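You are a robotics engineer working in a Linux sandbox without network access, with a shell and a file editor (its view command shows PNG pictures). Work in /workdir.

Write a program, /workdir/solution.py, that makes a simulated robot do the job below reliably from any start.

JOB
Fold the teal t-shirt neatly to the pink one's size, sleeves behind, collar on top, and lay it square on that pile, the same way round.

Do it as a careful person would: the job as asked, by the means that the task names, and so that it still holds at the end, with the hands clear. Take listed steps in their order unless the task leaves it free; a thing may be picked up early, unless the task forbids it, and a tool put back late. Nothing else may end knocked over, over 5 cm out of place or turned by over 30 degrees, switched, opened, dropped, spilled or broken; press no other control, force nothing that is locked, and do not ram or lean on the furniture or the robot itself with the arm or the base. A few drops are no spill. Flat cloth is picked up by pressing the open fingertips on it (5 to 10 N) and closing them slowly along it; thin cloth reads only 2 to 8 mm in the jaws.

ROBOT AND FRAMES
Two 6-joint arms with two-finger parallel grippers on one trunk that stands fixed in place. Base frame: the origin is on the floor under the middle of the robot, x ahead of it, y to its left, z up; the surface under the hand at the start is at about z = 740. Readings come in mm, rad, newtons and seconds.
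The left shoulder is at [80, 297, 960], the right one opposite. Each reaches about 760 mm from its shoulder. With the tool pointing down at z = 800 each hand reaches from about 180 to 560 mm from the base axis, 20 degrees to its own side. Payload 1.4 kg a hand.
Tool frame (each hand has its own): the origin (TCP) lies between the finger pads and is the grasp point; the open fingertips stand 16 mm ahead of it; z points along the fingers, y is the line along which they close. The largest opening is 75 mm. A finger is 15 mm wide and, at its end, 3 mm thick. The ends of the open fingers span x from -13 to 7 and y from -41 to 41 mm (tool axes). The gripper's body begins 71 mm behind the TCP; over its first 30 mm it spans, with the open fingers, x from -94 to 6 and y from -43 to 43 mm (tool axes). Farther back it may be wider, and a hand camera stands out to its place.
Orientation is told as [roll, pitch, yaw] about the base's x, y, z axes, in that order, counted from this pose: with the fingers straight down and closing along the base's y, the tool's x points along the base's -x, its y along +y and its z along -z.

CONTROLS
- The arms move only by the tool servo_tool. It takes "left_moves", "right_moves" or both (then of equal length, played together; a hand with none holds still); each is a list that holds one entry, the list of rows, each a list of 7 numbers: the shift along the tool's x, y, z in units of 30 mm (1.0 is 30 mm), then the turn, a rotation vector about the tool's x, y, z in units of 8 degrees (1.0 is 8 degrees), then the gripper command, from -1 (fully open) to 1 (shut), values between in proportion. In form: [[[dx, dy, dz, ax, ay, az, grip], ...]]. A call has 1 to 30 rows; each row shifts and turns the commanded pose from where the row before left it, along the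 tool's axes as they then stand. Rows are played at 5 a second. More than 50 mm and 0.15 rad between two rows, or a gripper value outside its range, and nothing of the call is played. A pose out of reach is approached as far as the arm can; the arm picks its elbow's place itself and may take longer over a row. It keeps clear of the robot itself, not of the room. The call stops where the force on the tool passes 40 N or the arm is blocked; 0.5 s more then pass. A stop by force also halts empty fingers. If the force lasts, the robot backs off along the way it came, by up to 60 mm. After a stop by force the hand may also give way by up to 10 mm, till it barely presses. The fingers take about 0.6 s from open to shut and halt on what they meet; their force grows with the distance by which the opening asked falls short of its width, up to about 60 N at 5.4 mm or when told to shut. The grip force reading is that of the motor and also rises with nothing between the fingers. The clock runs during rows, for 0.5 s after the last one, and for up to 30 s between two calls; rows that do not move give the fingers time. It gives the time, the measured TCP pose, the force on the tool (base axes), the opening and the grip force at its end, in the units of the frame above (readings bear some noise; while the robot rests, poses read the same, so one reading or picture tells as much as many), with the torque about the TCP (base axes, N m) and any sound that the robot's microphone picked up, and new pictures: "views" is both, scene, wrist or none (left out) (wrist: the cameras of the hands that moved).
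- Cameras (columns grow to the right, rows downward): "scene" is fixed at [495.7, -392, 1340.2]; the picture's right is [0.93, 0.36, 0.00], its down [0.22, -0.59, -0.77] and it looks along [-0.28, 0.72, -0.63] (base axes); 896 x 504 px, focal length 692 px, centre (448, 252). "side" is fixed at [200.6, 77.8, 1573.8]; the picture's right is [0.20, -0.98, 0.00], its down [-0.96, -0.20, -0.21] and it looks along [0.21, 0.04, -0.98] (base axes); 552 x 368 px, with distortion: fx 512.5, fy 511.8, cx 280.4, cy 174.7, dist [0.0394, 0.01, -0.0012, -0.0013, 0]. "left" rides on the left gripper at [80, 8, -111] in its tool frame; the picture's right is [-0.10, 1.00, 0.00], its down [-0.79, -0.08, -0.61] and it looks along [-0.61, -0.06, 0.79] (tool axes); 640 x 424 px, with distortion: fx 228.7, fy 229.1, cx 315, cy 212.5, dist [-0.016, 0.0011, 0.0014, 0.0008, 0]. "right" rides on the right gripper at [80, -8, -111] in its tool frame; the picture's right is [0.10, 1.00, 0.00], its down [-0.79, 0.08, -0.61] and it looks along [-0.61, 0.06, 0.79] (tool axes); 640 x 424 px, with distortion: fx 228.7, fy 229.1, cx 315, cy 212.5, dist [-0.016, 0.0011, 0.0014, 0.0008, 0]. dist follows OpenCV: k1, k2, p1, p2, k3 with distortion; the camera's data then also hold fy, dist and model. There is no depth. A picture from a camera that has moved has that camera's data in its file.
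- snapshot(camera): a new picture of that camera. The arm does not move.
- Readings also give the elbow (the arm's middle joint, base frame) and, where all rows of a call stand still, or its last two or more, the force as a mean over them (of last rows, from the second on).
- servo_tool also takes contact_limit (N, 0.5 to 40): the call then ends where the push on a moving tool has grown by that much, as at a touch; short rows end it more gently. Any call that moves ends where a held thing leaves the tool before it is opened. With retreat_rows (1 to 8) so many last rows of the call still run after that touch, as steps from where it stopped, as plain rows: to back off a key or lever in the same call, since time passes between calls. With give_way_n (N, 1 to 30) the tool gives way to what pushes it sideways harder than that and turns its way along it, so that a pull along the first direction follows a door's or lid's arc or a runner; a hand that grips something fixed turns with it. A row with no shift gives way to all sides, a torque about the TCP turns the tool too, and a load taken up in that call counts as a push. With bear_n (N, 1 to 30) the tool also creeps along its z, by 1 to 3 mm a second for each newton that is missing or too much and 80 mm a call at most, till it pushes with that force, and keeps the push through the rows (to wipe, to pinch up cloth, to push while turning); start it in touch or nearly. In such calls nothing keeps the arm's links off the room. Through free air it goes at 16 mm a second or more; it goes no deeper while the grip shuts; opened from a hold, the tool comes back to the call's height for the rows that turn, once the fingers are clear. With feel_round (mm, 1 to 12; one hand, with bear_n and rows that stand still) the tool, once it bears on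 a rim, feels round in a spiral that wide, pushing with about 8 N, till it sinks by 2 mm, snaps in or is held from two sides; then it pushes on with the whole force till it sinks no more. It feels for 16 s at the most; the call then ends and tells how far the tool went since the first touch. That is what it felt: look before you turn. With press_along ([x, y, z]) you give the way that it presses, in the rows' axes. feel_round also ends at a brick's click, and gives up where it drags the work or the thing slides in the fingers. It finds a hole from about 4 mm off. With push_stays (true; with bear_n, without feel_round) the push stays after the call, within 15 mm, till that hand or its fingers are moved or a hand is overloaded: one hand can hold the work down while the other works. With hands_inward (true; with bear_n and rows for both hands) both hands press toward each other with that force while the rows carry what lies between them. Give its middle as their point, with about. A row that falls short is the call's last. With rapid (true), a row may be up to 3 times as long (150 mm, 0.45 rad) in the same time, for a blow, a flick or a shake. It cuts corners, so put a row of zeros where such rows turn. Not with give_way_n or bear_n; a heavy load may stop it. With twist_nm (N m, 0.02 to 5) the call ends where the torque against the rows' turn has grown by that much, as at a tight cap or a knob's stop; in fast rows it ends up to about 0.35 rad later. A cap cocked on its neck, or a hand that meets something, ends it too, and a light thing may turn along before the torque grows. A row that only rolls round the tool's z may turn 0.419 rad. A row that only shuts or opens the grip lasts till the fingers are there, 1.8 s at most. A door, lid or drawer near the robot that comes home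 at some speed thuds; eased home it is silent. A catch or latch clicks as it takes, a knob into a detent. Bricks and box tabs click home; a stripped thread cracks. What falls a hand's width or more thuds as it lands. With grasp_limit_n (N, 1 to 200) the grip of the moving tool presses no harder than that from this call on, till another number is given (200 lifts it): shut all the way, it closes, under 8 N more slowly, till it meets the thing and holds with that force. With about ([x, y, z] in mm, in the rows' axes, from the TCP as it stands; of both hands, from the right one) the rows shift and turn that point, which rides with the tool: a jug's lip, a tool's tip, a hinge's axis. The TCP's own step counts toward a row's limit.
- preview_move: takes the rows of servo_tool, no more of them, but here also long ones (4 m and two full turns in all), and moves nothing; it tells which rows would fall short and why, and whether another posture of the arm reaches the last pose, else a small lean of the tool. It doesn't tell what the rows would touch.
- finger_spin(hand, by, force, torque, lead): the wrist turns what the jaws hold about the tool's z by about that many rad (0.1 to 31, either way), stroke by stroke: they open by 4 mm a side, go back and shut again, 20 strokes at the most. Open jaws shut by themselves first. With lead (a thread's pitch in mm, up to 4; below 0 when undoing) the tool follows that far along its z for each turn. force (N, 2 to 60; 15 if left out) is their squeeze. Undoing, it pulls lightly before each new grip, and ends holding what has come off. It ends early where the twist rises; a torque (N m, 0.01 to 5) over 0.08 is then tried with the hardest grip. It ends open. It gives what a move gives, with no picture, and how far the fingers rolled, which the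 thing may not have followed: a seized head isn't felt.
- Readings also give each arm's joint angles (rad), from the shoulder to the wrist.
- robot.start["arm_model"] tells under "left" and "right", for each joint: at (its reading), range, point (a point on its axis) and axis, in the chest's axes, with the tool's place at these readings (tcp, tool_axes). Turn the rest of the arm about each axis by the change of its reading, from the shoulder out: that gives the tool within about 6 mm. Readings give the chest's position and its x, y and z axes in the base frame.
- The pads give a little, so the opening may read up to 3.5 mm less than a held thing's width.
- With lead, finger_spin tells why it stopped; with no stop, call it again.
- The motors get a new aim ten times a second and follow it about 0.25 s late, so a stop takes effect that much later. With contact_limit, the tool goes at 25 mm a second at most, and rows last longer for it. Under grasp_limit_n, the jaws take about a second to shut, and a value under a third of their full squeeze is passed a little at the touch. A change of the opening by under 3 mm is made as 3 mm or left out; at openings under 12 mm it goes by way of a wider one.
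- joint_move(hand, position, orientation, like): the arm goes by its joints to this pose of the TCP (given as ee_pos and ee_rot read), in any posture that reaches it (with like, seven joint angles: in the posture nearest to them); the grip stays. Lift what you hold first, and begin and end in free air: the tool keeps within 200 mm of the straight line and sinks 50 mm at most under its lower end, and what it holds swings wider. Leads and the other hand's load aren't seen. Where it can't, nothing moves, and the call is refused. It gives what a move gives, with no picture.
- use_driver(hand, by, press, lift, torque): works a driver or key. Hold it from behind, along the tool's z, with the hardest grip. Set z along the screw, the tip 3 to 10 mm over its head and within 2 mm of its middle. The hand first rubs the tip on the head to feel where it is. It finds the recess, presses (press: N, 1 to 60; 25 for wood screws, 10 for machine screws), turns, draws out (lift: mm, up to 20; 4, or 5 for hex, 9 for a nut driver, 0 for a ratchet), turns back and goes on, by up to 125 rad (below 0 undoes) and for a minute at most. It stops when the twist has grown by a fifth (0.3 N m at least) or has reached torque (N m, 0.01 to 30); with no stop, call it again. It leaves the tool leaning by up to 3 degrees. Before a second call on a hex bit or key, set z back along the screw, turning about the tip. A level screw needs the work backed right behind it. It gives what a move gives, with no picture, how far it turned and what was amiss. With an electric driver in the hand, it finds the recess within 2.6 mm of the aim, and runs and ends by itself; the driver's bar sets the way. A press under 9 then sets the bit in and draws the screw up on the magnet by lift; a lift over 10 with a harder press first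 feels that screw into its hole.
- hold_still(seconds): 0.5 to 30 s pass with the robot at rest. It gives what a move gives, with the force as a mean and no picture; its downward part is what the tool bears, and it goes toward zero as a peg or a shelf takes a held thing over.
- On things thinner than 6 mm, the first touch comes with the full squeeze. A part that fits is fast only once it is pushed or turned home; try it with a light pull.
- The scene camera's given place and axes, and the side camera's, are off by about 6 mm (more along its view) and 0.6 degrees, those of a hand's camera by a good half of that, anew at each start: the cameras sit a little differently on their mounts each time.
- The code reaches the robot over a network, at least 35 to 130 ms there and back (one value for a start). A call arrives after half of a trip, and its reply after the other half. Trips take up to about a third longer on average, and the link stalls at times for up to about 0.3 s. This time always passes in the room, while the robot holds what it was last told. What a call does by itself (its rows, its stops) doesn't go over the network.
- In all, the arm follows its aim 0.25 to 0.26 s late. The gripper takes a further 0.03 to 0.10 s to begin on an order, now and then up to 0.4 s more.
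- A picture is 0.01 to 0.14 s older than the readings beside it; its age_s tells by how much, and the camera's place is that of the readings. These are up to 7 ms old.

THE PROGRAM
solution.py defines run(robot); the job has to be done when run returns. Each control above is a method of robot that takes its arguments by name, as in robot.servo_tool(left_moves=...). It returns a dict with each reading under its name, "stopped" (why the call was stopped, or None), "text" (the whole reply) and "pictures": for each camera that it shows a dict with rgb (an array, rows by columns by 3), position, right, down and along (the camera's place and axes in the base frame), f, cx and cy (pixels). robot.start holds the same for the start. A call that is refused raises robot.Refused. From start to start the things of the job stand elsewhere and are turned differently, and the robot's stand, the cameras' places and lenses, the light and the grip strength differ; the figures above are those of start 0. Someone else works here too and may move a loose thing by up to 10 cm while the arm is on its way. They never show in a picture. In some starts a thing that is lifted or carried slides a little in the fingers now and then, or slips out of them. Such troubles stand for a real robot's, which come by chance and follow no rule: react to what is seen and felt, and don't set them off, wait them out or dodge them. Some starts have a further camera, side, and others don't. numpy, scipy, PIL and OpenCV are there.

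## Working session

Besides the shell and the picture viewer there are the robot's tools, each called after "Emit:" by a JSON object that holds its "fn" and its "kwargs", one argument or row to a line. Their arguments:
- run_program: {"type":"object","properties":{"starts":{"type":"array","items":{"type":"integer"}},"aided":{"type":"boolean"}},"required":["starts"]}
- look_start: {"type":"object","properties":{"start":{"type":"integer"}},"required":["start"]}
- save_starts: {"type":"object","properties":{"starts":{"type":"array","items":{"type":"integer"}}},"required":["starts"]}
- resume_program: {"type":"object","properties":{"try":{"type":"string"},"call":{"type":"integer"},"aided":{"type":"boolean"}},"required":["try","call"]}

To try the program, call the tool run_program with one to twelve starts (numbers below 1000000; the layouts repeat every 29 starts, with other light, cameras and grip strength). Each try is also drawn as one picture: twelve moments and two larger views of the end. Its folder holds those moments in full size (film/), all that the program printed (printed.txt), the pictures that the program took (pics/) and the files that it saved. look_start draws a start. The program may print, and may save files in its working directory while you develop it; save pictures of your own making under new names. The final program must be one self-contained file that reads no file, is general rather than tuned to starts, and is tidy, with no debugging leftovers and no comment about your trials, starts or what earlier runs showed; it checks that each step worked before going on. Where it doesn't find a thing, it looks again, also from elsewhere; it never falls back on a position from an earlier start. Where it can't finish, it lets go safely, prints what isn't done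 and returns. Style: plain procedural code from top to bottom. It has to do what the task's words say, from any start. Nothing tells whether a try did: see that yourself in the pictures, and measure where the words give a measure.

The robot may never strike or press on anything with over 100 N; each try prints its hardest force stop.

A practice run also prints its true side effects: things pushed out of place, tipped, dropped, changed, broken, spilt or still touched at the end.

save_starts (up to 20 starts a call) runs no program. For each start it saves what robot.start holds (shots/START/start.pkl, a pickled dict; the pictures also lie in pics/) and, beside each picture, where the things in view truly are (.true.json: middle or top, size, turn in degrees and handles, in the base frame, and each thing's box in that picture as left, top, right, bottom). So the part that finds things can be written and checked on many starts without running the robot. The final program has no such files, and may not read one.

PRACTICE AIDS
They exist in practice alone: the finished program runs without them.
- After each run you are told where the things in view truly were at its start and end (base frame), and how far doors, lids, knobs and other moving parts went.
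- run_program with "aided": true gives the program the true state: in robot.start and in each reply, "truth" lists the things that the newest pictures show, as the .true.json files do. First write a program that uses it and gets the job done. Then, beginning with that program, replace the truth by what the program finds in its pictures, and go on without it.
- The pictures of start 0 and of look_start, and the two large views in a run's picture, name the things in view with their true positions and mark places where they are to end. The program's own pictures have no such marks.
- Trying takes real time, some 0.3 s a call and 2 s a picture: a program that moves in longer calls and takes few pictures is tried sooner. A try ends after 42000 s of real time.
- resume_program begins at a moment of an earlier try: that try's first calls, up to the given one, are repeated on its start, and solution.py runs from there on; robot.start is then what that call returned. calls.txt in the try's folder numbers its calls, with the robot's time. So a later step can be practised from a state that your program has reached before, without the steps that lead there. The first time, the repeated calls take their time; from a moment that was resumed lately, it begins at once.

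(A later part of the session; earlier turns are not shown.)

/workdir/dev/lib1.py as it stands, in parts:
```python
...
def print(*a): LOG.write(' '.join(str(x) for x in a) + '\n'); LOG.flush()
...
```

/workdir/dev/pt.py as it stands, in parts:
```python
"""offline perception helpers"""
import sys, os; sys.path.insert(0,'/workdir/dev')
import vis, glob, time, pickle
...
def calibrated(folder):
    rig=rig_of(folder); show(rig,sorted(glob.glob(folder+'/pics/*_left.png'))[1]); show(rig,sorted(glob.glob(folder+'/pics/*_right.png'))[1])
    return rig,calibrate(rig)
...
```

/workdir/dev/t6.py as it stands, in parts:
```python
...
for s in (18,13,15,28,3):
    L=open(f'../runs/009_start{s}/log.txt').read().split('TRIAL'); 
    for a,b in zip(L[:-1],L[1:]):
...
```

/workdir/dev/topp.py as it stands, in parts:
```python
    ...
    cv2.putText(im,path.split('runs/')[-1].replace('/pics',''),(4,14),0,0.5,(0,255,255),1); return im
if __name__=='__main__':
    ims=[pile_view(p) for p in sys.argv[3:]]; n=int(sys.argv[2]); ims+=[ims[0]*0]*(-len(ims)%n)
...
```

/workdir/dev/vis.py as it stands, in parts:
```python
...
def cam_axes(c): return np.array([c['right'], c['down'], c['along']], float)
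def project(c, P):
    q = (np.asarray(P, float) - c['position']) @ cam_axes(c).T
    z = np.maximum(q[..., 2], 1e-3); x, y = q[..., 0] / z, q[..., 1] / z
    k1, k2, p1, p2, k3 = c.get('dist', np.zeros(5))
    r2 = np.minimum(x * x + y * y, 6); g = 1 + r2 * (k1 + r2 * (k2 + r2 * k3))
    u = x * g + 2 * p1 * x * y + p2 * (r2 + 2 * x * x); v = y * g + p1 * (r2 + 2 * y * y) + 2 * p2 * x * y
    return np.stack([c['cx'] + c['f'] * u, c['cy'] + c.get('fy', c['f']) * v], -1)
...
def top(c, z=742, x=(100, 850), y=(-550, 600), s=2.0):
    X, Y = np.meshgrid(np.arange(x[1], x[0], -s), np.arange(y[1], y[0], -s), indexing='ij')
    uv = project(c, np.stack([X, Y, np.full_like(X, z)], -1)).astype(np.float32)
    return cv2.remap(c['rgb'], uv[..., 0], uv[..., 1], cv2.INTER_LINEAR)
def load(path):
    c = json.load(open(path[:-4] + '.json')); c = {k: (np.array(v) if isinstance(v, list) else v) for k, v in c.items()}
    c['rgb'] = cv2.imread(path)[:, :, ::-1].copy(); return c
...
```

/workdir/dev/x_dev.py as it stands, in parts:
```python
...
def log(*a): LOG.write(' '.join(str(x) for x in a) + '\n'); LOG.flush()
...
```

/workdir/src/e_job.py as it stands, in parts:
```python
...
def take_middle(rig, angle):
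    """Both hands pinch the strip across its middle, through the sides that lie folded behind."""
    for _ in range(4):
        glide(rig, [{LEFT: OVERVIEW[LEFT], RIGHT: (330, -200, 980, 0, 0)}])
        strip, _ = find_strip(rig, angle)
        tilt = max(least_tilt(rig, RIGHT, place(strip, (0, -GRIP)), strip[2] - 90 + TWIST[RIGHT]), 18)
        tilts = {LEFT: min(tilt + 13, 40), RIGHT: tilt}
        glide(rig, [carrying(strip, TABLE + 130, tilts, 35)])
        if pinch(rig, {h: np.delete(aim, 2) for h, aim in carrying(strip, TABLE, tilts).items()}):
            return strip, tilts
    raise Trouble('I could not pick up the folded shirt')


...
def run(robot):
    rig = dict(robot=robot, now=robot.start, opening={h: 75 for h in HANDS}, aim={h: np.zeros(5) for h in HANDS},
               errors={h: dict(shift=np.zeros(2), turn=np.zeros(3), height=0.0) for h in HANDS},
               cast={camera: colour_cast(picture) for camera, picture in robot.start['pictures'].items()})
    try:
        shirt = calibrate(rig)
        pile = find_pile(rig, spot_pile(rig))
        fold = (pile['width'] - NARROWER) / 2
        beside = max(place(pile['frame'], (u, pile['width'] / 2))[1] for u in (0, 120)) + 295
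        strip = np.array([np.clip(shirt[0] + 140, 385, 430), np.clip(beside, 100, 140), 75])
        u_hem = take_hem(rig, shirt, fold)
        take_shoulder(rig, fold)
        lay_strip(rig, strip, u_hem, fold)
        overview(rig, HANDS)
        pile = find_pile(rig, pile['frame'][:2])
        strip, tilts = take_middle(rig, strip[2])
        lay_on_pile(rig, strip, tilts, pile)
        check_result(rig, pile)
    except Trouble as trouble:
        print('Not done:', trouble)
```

View /workdir/runs/011_start16/film.png

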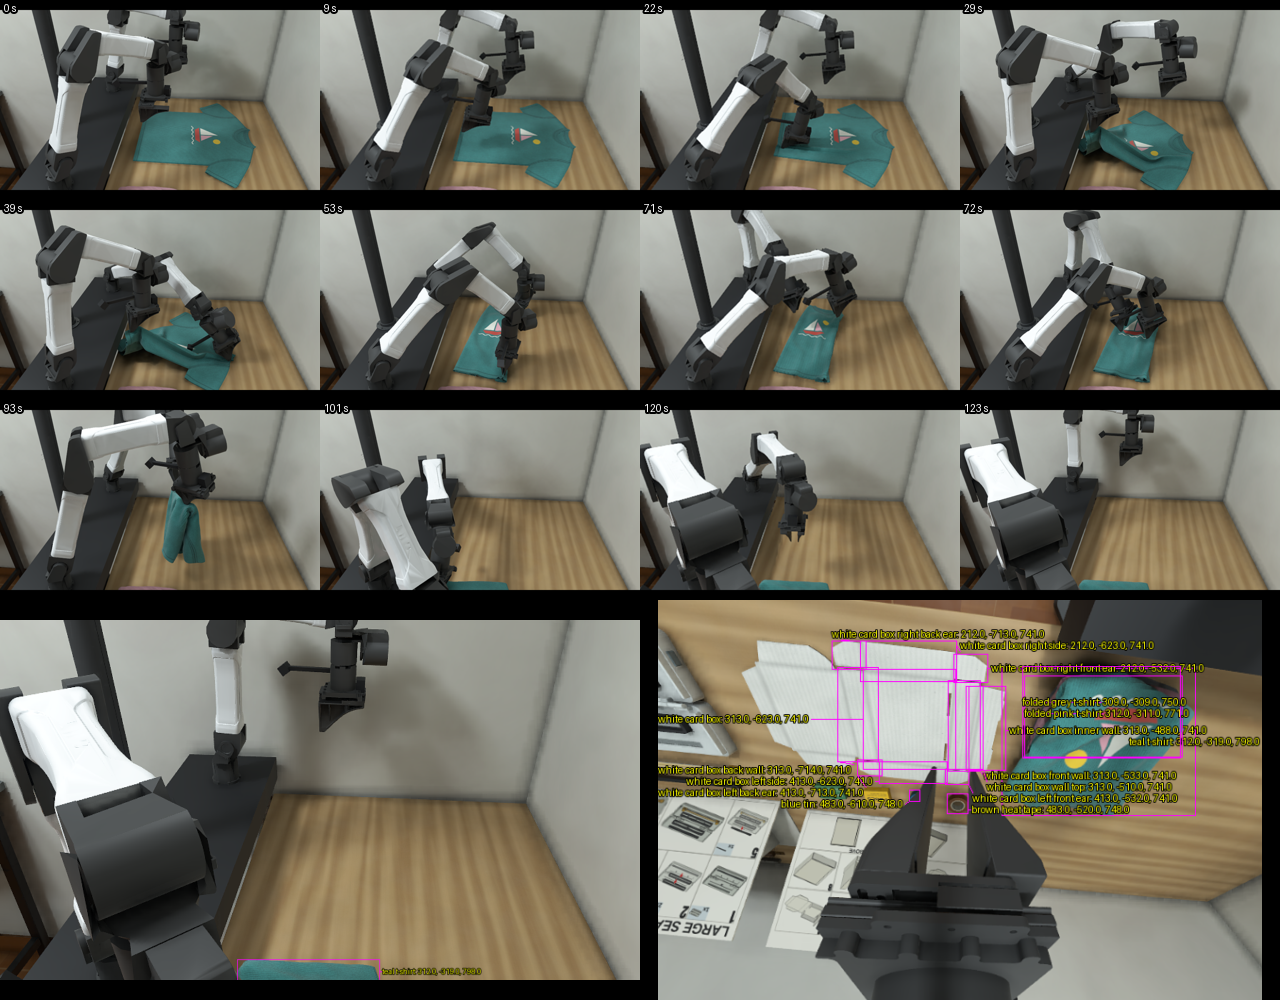

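```bash
cd /workdir; cat > dev/fin.py <<'EOF'
"""final views of a batch: python3 dev/fin.py BATCH [which] ; which: top(-1 right) / beside(-2 right) / left"""
import sys, glob, pickle, re; sys.path.insert(0,'/workdir/dev')
from vis import *
def corrected(path):
    c=load(path); d=path.split('/pics/')[0]; cam=path.split('_')[-1][:-4]
    views=sorted(glob.glob(f'{d}/view_*_{cam}.pkl')); best=None
    for v in views:
        v=pickle.load(open(v,'rb')); e=np.linalg.norm(v['position']-c['position'])+100*np.abs(v['axes']-cam_axes(c)).max()
        if best is None or e<best[0]+1e-9: best=(e,v)
    if best and best[0]<45: v=best[1]; c=dict(c,position=v['position'],right=v['axes'][0],down=v['axes'][1],along=v['axes'][2])
    return c
def frame_of(d):
    l=[l for l in open(d+'/log.txt') if '= find_pile' in l][-1]; return np.array(re.search(r"'frame': array\(\[(.*?)\]",l).group(1).split(','),float)
def view(path,f,z=795,R=190,s=0.8):
    c=corrected(path); a=np.radians(f[2]); U,V=np.meshgrid(np.arange(R,-R,-s),np.arange(R,-R,-s),indexing='ij')
    X=f[0]+U*np.cos(a)-V*np.sin(a); Y=f[1]+U*np.sin(a)+V*np.cos(a)
    uv=project(c,np.stack([X,Y,np.full_like(X,z)],-1)).astype(np.float32)
    im=np.ascontiguousarray(cv2.remap(c['rgb'],uv[...,0],uv[...,1],cv2.INTER_CUBIC)[:,:,::-1])
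    cv2.rectangle(im,(int((R-107)/s),int((R-121)/s)),(int((R+107)/s),int((R+121)/s)),(255,255,255),1)
    cv2.putText(im,path.split('runs/')[-1].split('/pics')[0]+' '+open(path.split('/pics')[0]+'/log.txt').readline()[4:-1].replace("'",''),(4,14),0,0.5,(0,255,255),1); return im
def grid(ims,n,out):
    ims=ims+[ims[0]*0]*(-len(ims)%n); cv2.imwrite(out,np.vstack([np.hstack(ims[i:i+n]) for i in range(0,len(ims),n)]))
if __name__=='__main__':
    ds=sorted(glob.glob(f'/workdir/runs/{sys.argv[1]}_start*'),key=lambda d:int(d.split('start')[-1]))
    grid([view(sorted(glob.glob(d+'/pics/*_right.png'))[-1],frame_of(d)) for d in ds],4,'/tmp/top.png')
    def raw(d,cam,k,box):
        im=cv2.imread(sorted(glob.glob(d+f'/pics/*_{cam}.png'))[k])[box]; im=cv2.resize(im,None,fx=475/im.shape[1],fy=475/im.shape[1],interpolation=cv2.INTER_CUBIC); cv2.putText(im,d.split('/')[-1],(4,14),0,0.5,(0,255,255),1); return im
    grid([raw(d,'left',-1,np.s_[0:300,100:540]) for d in ds],4,'/tmp/left.png')
    grid([raw(d,'right',-2,np.s_[20:300,0:320]) for d in ds],4,'/tmp/beside.png')
EOF
python3 dev/fin.py 011
```

```text
(no output)
```

View /tmp/top.png

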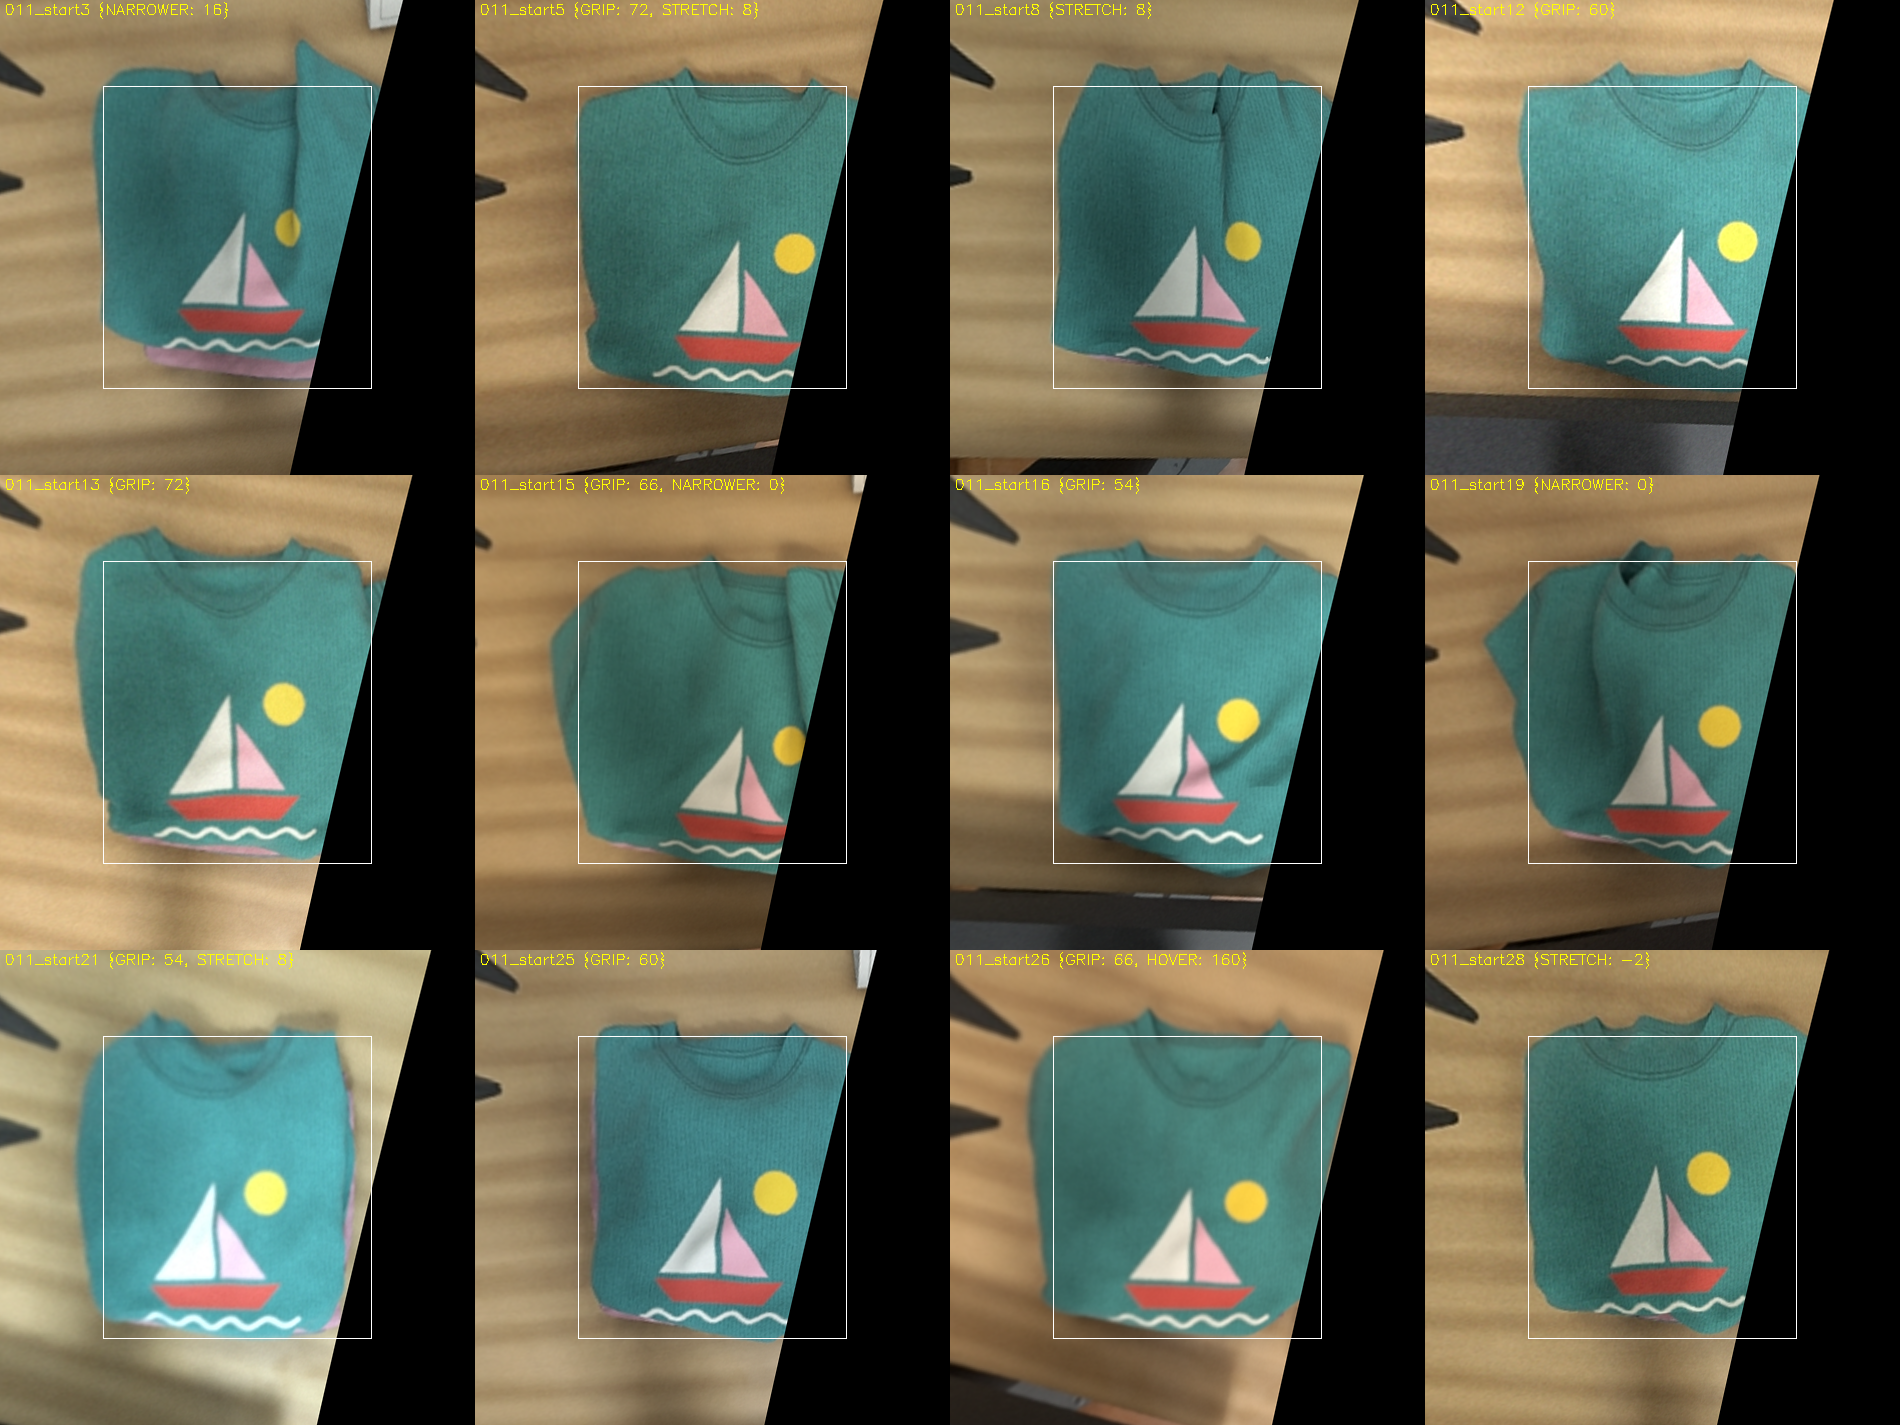

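View /tmp/beside.png

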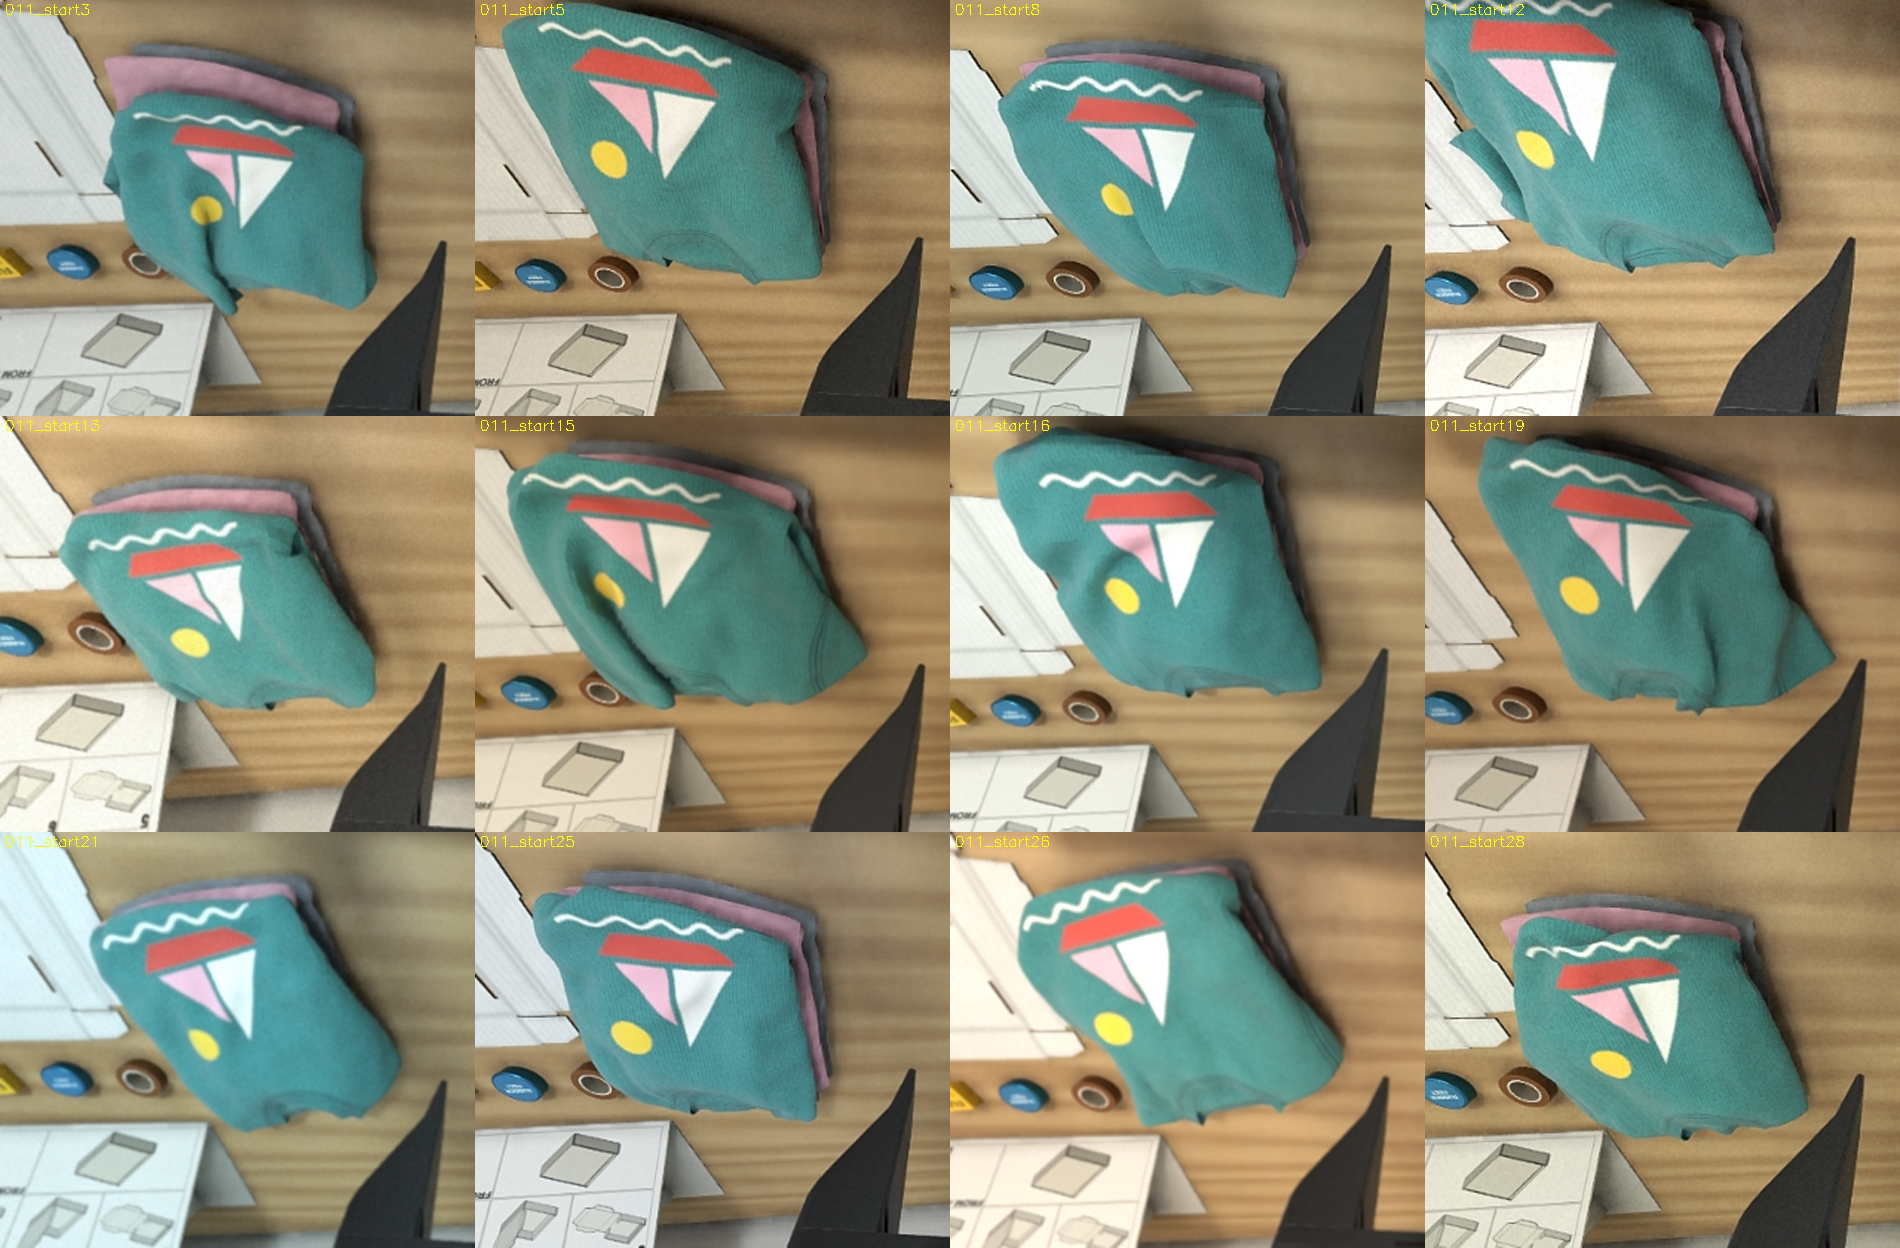

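```bash
cd /workdir; cat > dev/mid.py <<'EOF'
"""strip and hanging views of a batch"""
import sys; sys.path.insert(0,'/workdir/dev')
from fin import *
ds=sorted(glob.glob(f'/workdir/runs/{sys.argv[1]}_start*'),key=lambda d:int(d.split('start')[-1]))
strips=[];hang=[]
for d in ds:
    L=[l for l in open(d+'/log.txt') if '= find_strip' in l]
    if not L: continue
    f=np.array(re.search(r'array\(\[(.*?)\]',L[-1]).group(1).split(','),float)
    calls=open(d+'/calls.txt').read().split('\n')
    lefts=sorted(glob.glob(d+'/pics/*_left.png')); 
    # the left picture nearest the overview pose after the strip was laid
    cand=[p for p in lefts if abs(load(p)['position'][2]-1127)<40 and int(p.split('/')[-1][:3])>30 and not glob.glob(p[:-8]+'right.png')]
    c=corrected(cand[0]); a=np.radians(f[2]); s=1.0; U,V=np.meshgrid(np.arange(290,-290,-s),np.arange(155,-155,-s),indexing='ij')
    X=f[0]+U*np.cos(a)-V*np.sin(a); Y=f[1]+U*np.sin(a)+V*np.cos(a)
    uv=project(c,np.stack([X,Y,np.full_like(X,748)],-1)).astype(np.float32)
    im=np.ascontiguousarray(cv2.remap(c['rgb'],uv[...,0],uv[...,1],cv2.INTER_CUBIC)[:,:,::-1]); cv2.rectangle(im,(155-107,290-252),(155+107,290+250),(255,255,255),1)
    cv2.putText(im,d.split('/')[-1],(4,14),0,0.5,(0,255,255),1); strips.append(im)
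grid(strips,6,'/tmp/strips.png')
EOF
python3 dev/mid.py 011; ls runs/011_start3/pics | grep scene.png | tr '\n' ' '; grep -n "views" runs/011_start3/calls.txt | cut -c1-100; head -c 600 runs/011_start3/calls.txt
```

```text
000_scene.png 004_scene.png 012_scene.png 014_scene.png 025_scene.png 027_scene.png 032_scene.png 034_scene.png 035_scene.png 048_scene.png 050_scene.png 057_scene.png 059_scene.png 061_scene.png 063_scene.png 078_scene.png 1 1.5 s servo_tool
2 1.6 s snapshot
3 2.5 s snapshot
4 3.4 s snapshot
5 3.6 s snapshot
6 4.7 s servo_tool
7 4.8 s snapshot
8 6.1 s servo_tool
9 6.2 s snapshot
10 8.2 s servo_tool
11 8.3 s snapshot
12 8.5 s snapshot
13 9.8 s servo_tool
14 9.9 s snapshot
15 11.1 s servo_tool
16 13.3 s servo_tool
17 17.3 s servo_tool
18 18.3 s servo_tool
19 19.7 s servo_tool
20 22.5 s servo_tool
21 24.1 s servo_tool
22 24.2 s snapshot
23 25.1 s snapshot
24 27.2 s servo_tool
25 27.3 s snapshot
26 28.7 s servo_tool
27 30.9 s servo_tool
28 33.7 s servo_tool
29 34.7 s servo_tool
30 36.2 s servo_tool
31 41.2 s servo_t
```

View /tmp/strips.png

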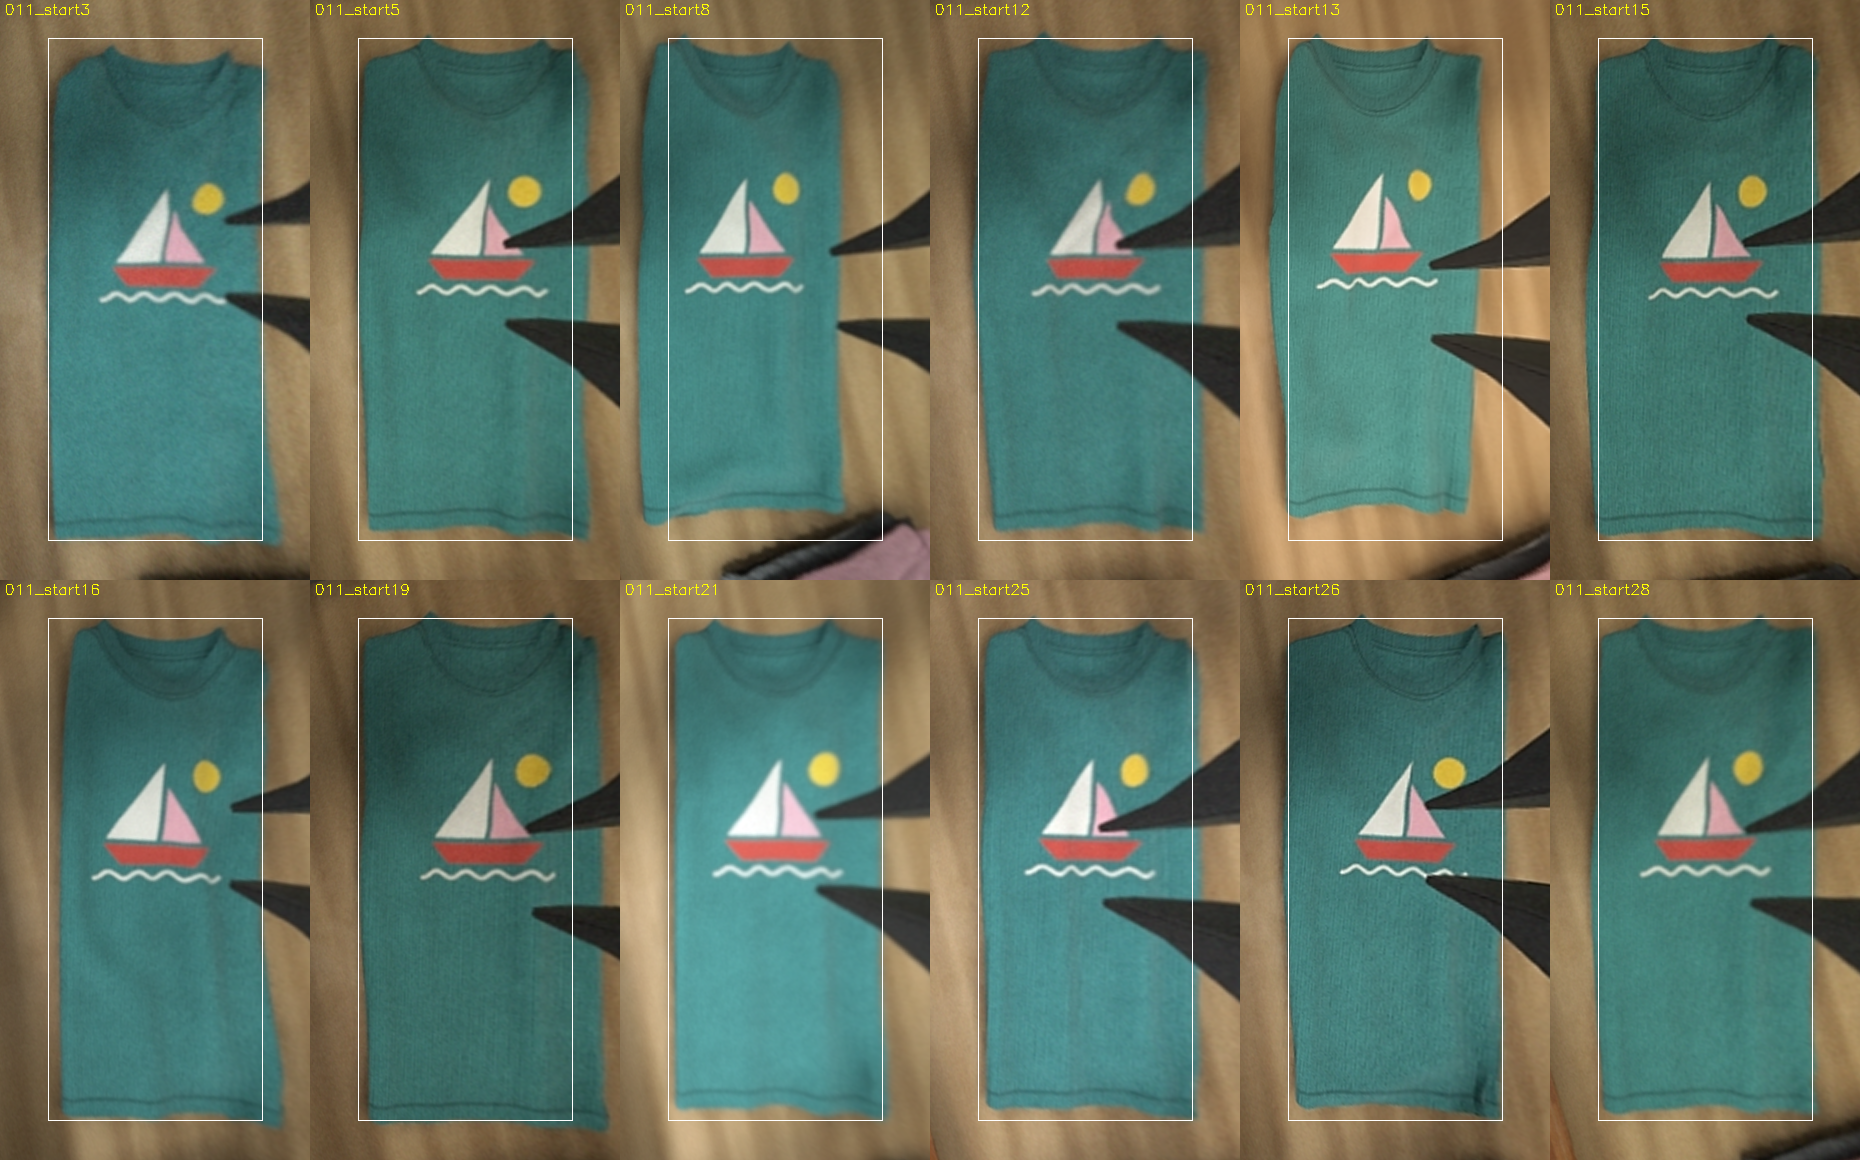

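```bash
cd /workdir; cat > /tmp/h.py <<'EOF'
import sys; sys.path.insert(0,'/workdir/dev')
from fin import *
ds=sorted(glob.glob(f'/workdir/runs/{sys.argv[1]}_start*'),key=lambda d:int(d.split('start')[-1]))
ims=[]
for d in ds:
    sc=[p for p in sorted(glob.glob(d+'/pics/*_scene.png')) if glob.glob(p[:-9]+'left.png') and glob.glob(p[:-9]+'right.png')]
    im=cv2.imread(sc[-3])[120:504,330:710]; im=cv2.resize(im,None,fx=1.25,fy=1.25); cv2.putText(im,d.split('/')[-1],(4,14),0,0.5,(0,255,255),1); ims.append(im)
grid(ims,4,'/tmp/hang.png')
EOF
python3 /tmp/h.py 011
```

```text
(no output)
```

View /tmp/hang.png

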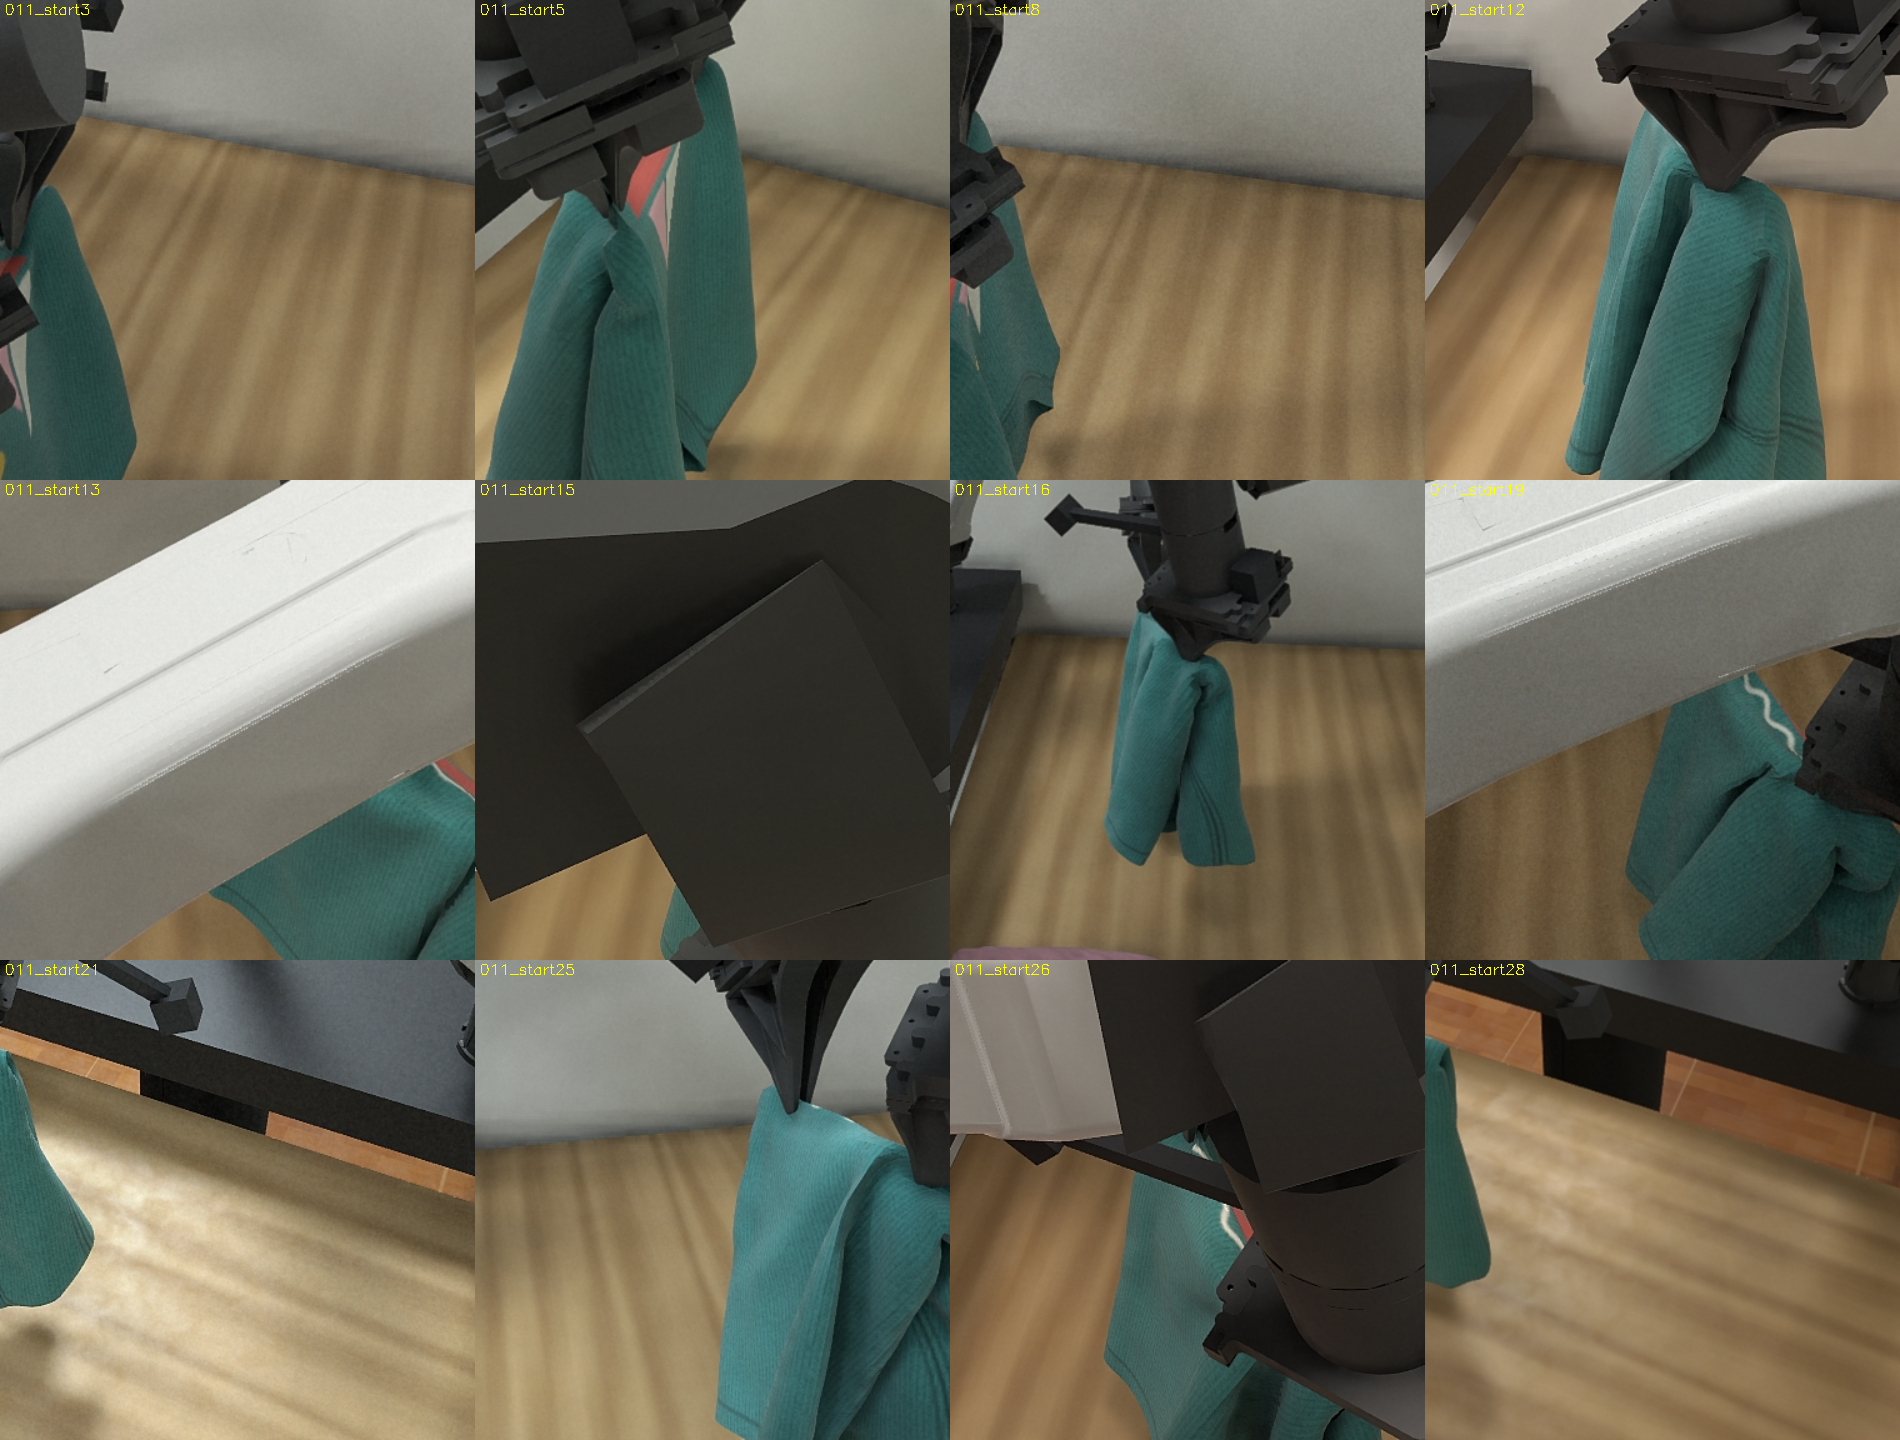

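```bash
cd /workdir; ls runs | sed 's/_start.*//' | uniq -c; for r in 001 002 003 004 005 006 007 008; do for d in runs/${r}_*; do echo "== $d: $(head -1 $d/log.txt 2>/dev/null | cut -c1-200)"; done; done; which gcc cc g++ clang tcc; python3 -c "import numba" ; python3 -c "import mujoco"
```

```text
      1 002
      1 004
      3 005
      5 006
      4 007
     12 008
     12 009
     12 010
     12 011
== runs/001_*: 
== runs/002_start1: 
== runs/003_*: 
== runs/004_start0: 
== runs/005_start19: 
== runs/005_start21: 
== runs/005_start26: 
== runs/006_start12: /workdir/runs/006_start12 ['log.txt', '.link', 'solution.py', 'printed.txt', 'pics']
== runs/006_start19: /workdir/runs/006_start19 ['log.txt', '.link', 'solution.py', 'printed.txt', 'pics']
== runs/006_start21: /workdir/runs/006_start21 ['log.txt', '.link', 'solution.py', 'printed.txt', 'pics']
== runs/006_start26: /workdir/runs/006_start26 ['log.txt', '.link', 'solution.py', 'printed.txt', 'pics']
== runs/006_start5: /workdir/runs/006_start5 ['log.txt', '.link', 'solution.py', 'printed.txt', 'pics']
== runs/007_start0: pre        t=2.0 l [329.7 279.5 950. ] [-0.1  0.2  0.1] F [ 1.6 -0.2  0. ] w 74.9 gf 0.0 
== runs/007_start19: pre        t=1.8 l [330.7 279.5 949.9] [-0.1 -0.3  0. ] F [-1.8 -1.4 -0.5] w 75.0 gf 0.0 
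== runs/007_start21: pre        t=2.0 l [329.2 277.8 949.6] [-0.1 -0.2  0. ] F [-1.9 -0.4 -0.8] w 74.9 gf 0.0 
== runs/007_start26: pre        t=1.8 l [328.3 279.9 949. ] [-0.1  0.3  0. ] F [-2.9 -0.8 -1. ] w 74.9 gf 0.1 
== runs/008_start12: 
== runs/008_start13: 
== runs/008_start15: 
== runs/008_start18: 
== runs/008_start19: 
== runs/008_start21: 
== runs/008_start25: 
== runs/008_start26: 
== runs/008_start28: 
== runs/008_start3: 
== runs/008_start5: 
== runs/008_start8: which: no gcc in (/usr/local/sbin:/usr/local/bin:/usr/sbin:/usr/bin:/sbin:/bin)
which: no cc in (/usr/local/sbin:/usr/local/bin:/usr/sbin:/usr/bin:/sbin:/bin)
which: no g++ in (/usr/local/sbin:/usr/local/bin:/usr/sbin:/usr/bin:/sbin:/bin)
which: no clang in (/usr/local/sbin:/usr/local/bin:/usr/sbin:/usr/bin:/sbin:/bin)
which: no tcc in (/usr/local/sbin:/usr/local/bin:/usr/sbin:/usr/bin:/sbin:/bin)
Traceback (most recent call last):
  File "<string>", line 1, in <module>
    import numba
ModuleNotFoundError: No module named 'numba'
```

```bash
cd /workdir; python3 -c "import mujoco; print(mujoco.__version__)"; python3 -m pip list 2>/dev/null | head -60; python3 - <<'EOF'
import cv2,glob,numpy as np
ims=[cv2.resize(cv2.imread(f)[:590],None,fx=0.75,fy=0.75,interpolation=cv2.INTER_AREA) for f in sorted(glob.glob('runs/007_*/film.png'))+sorted(glob.glob('runs/006_*/film.png'))[:2]]
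cv2.imwrite('/tmp/m1.png',np.vstack([np.hstack(ims[i:i+2]) for i in (0,2,4)]))
EOF
```

```text
3.10.0
```

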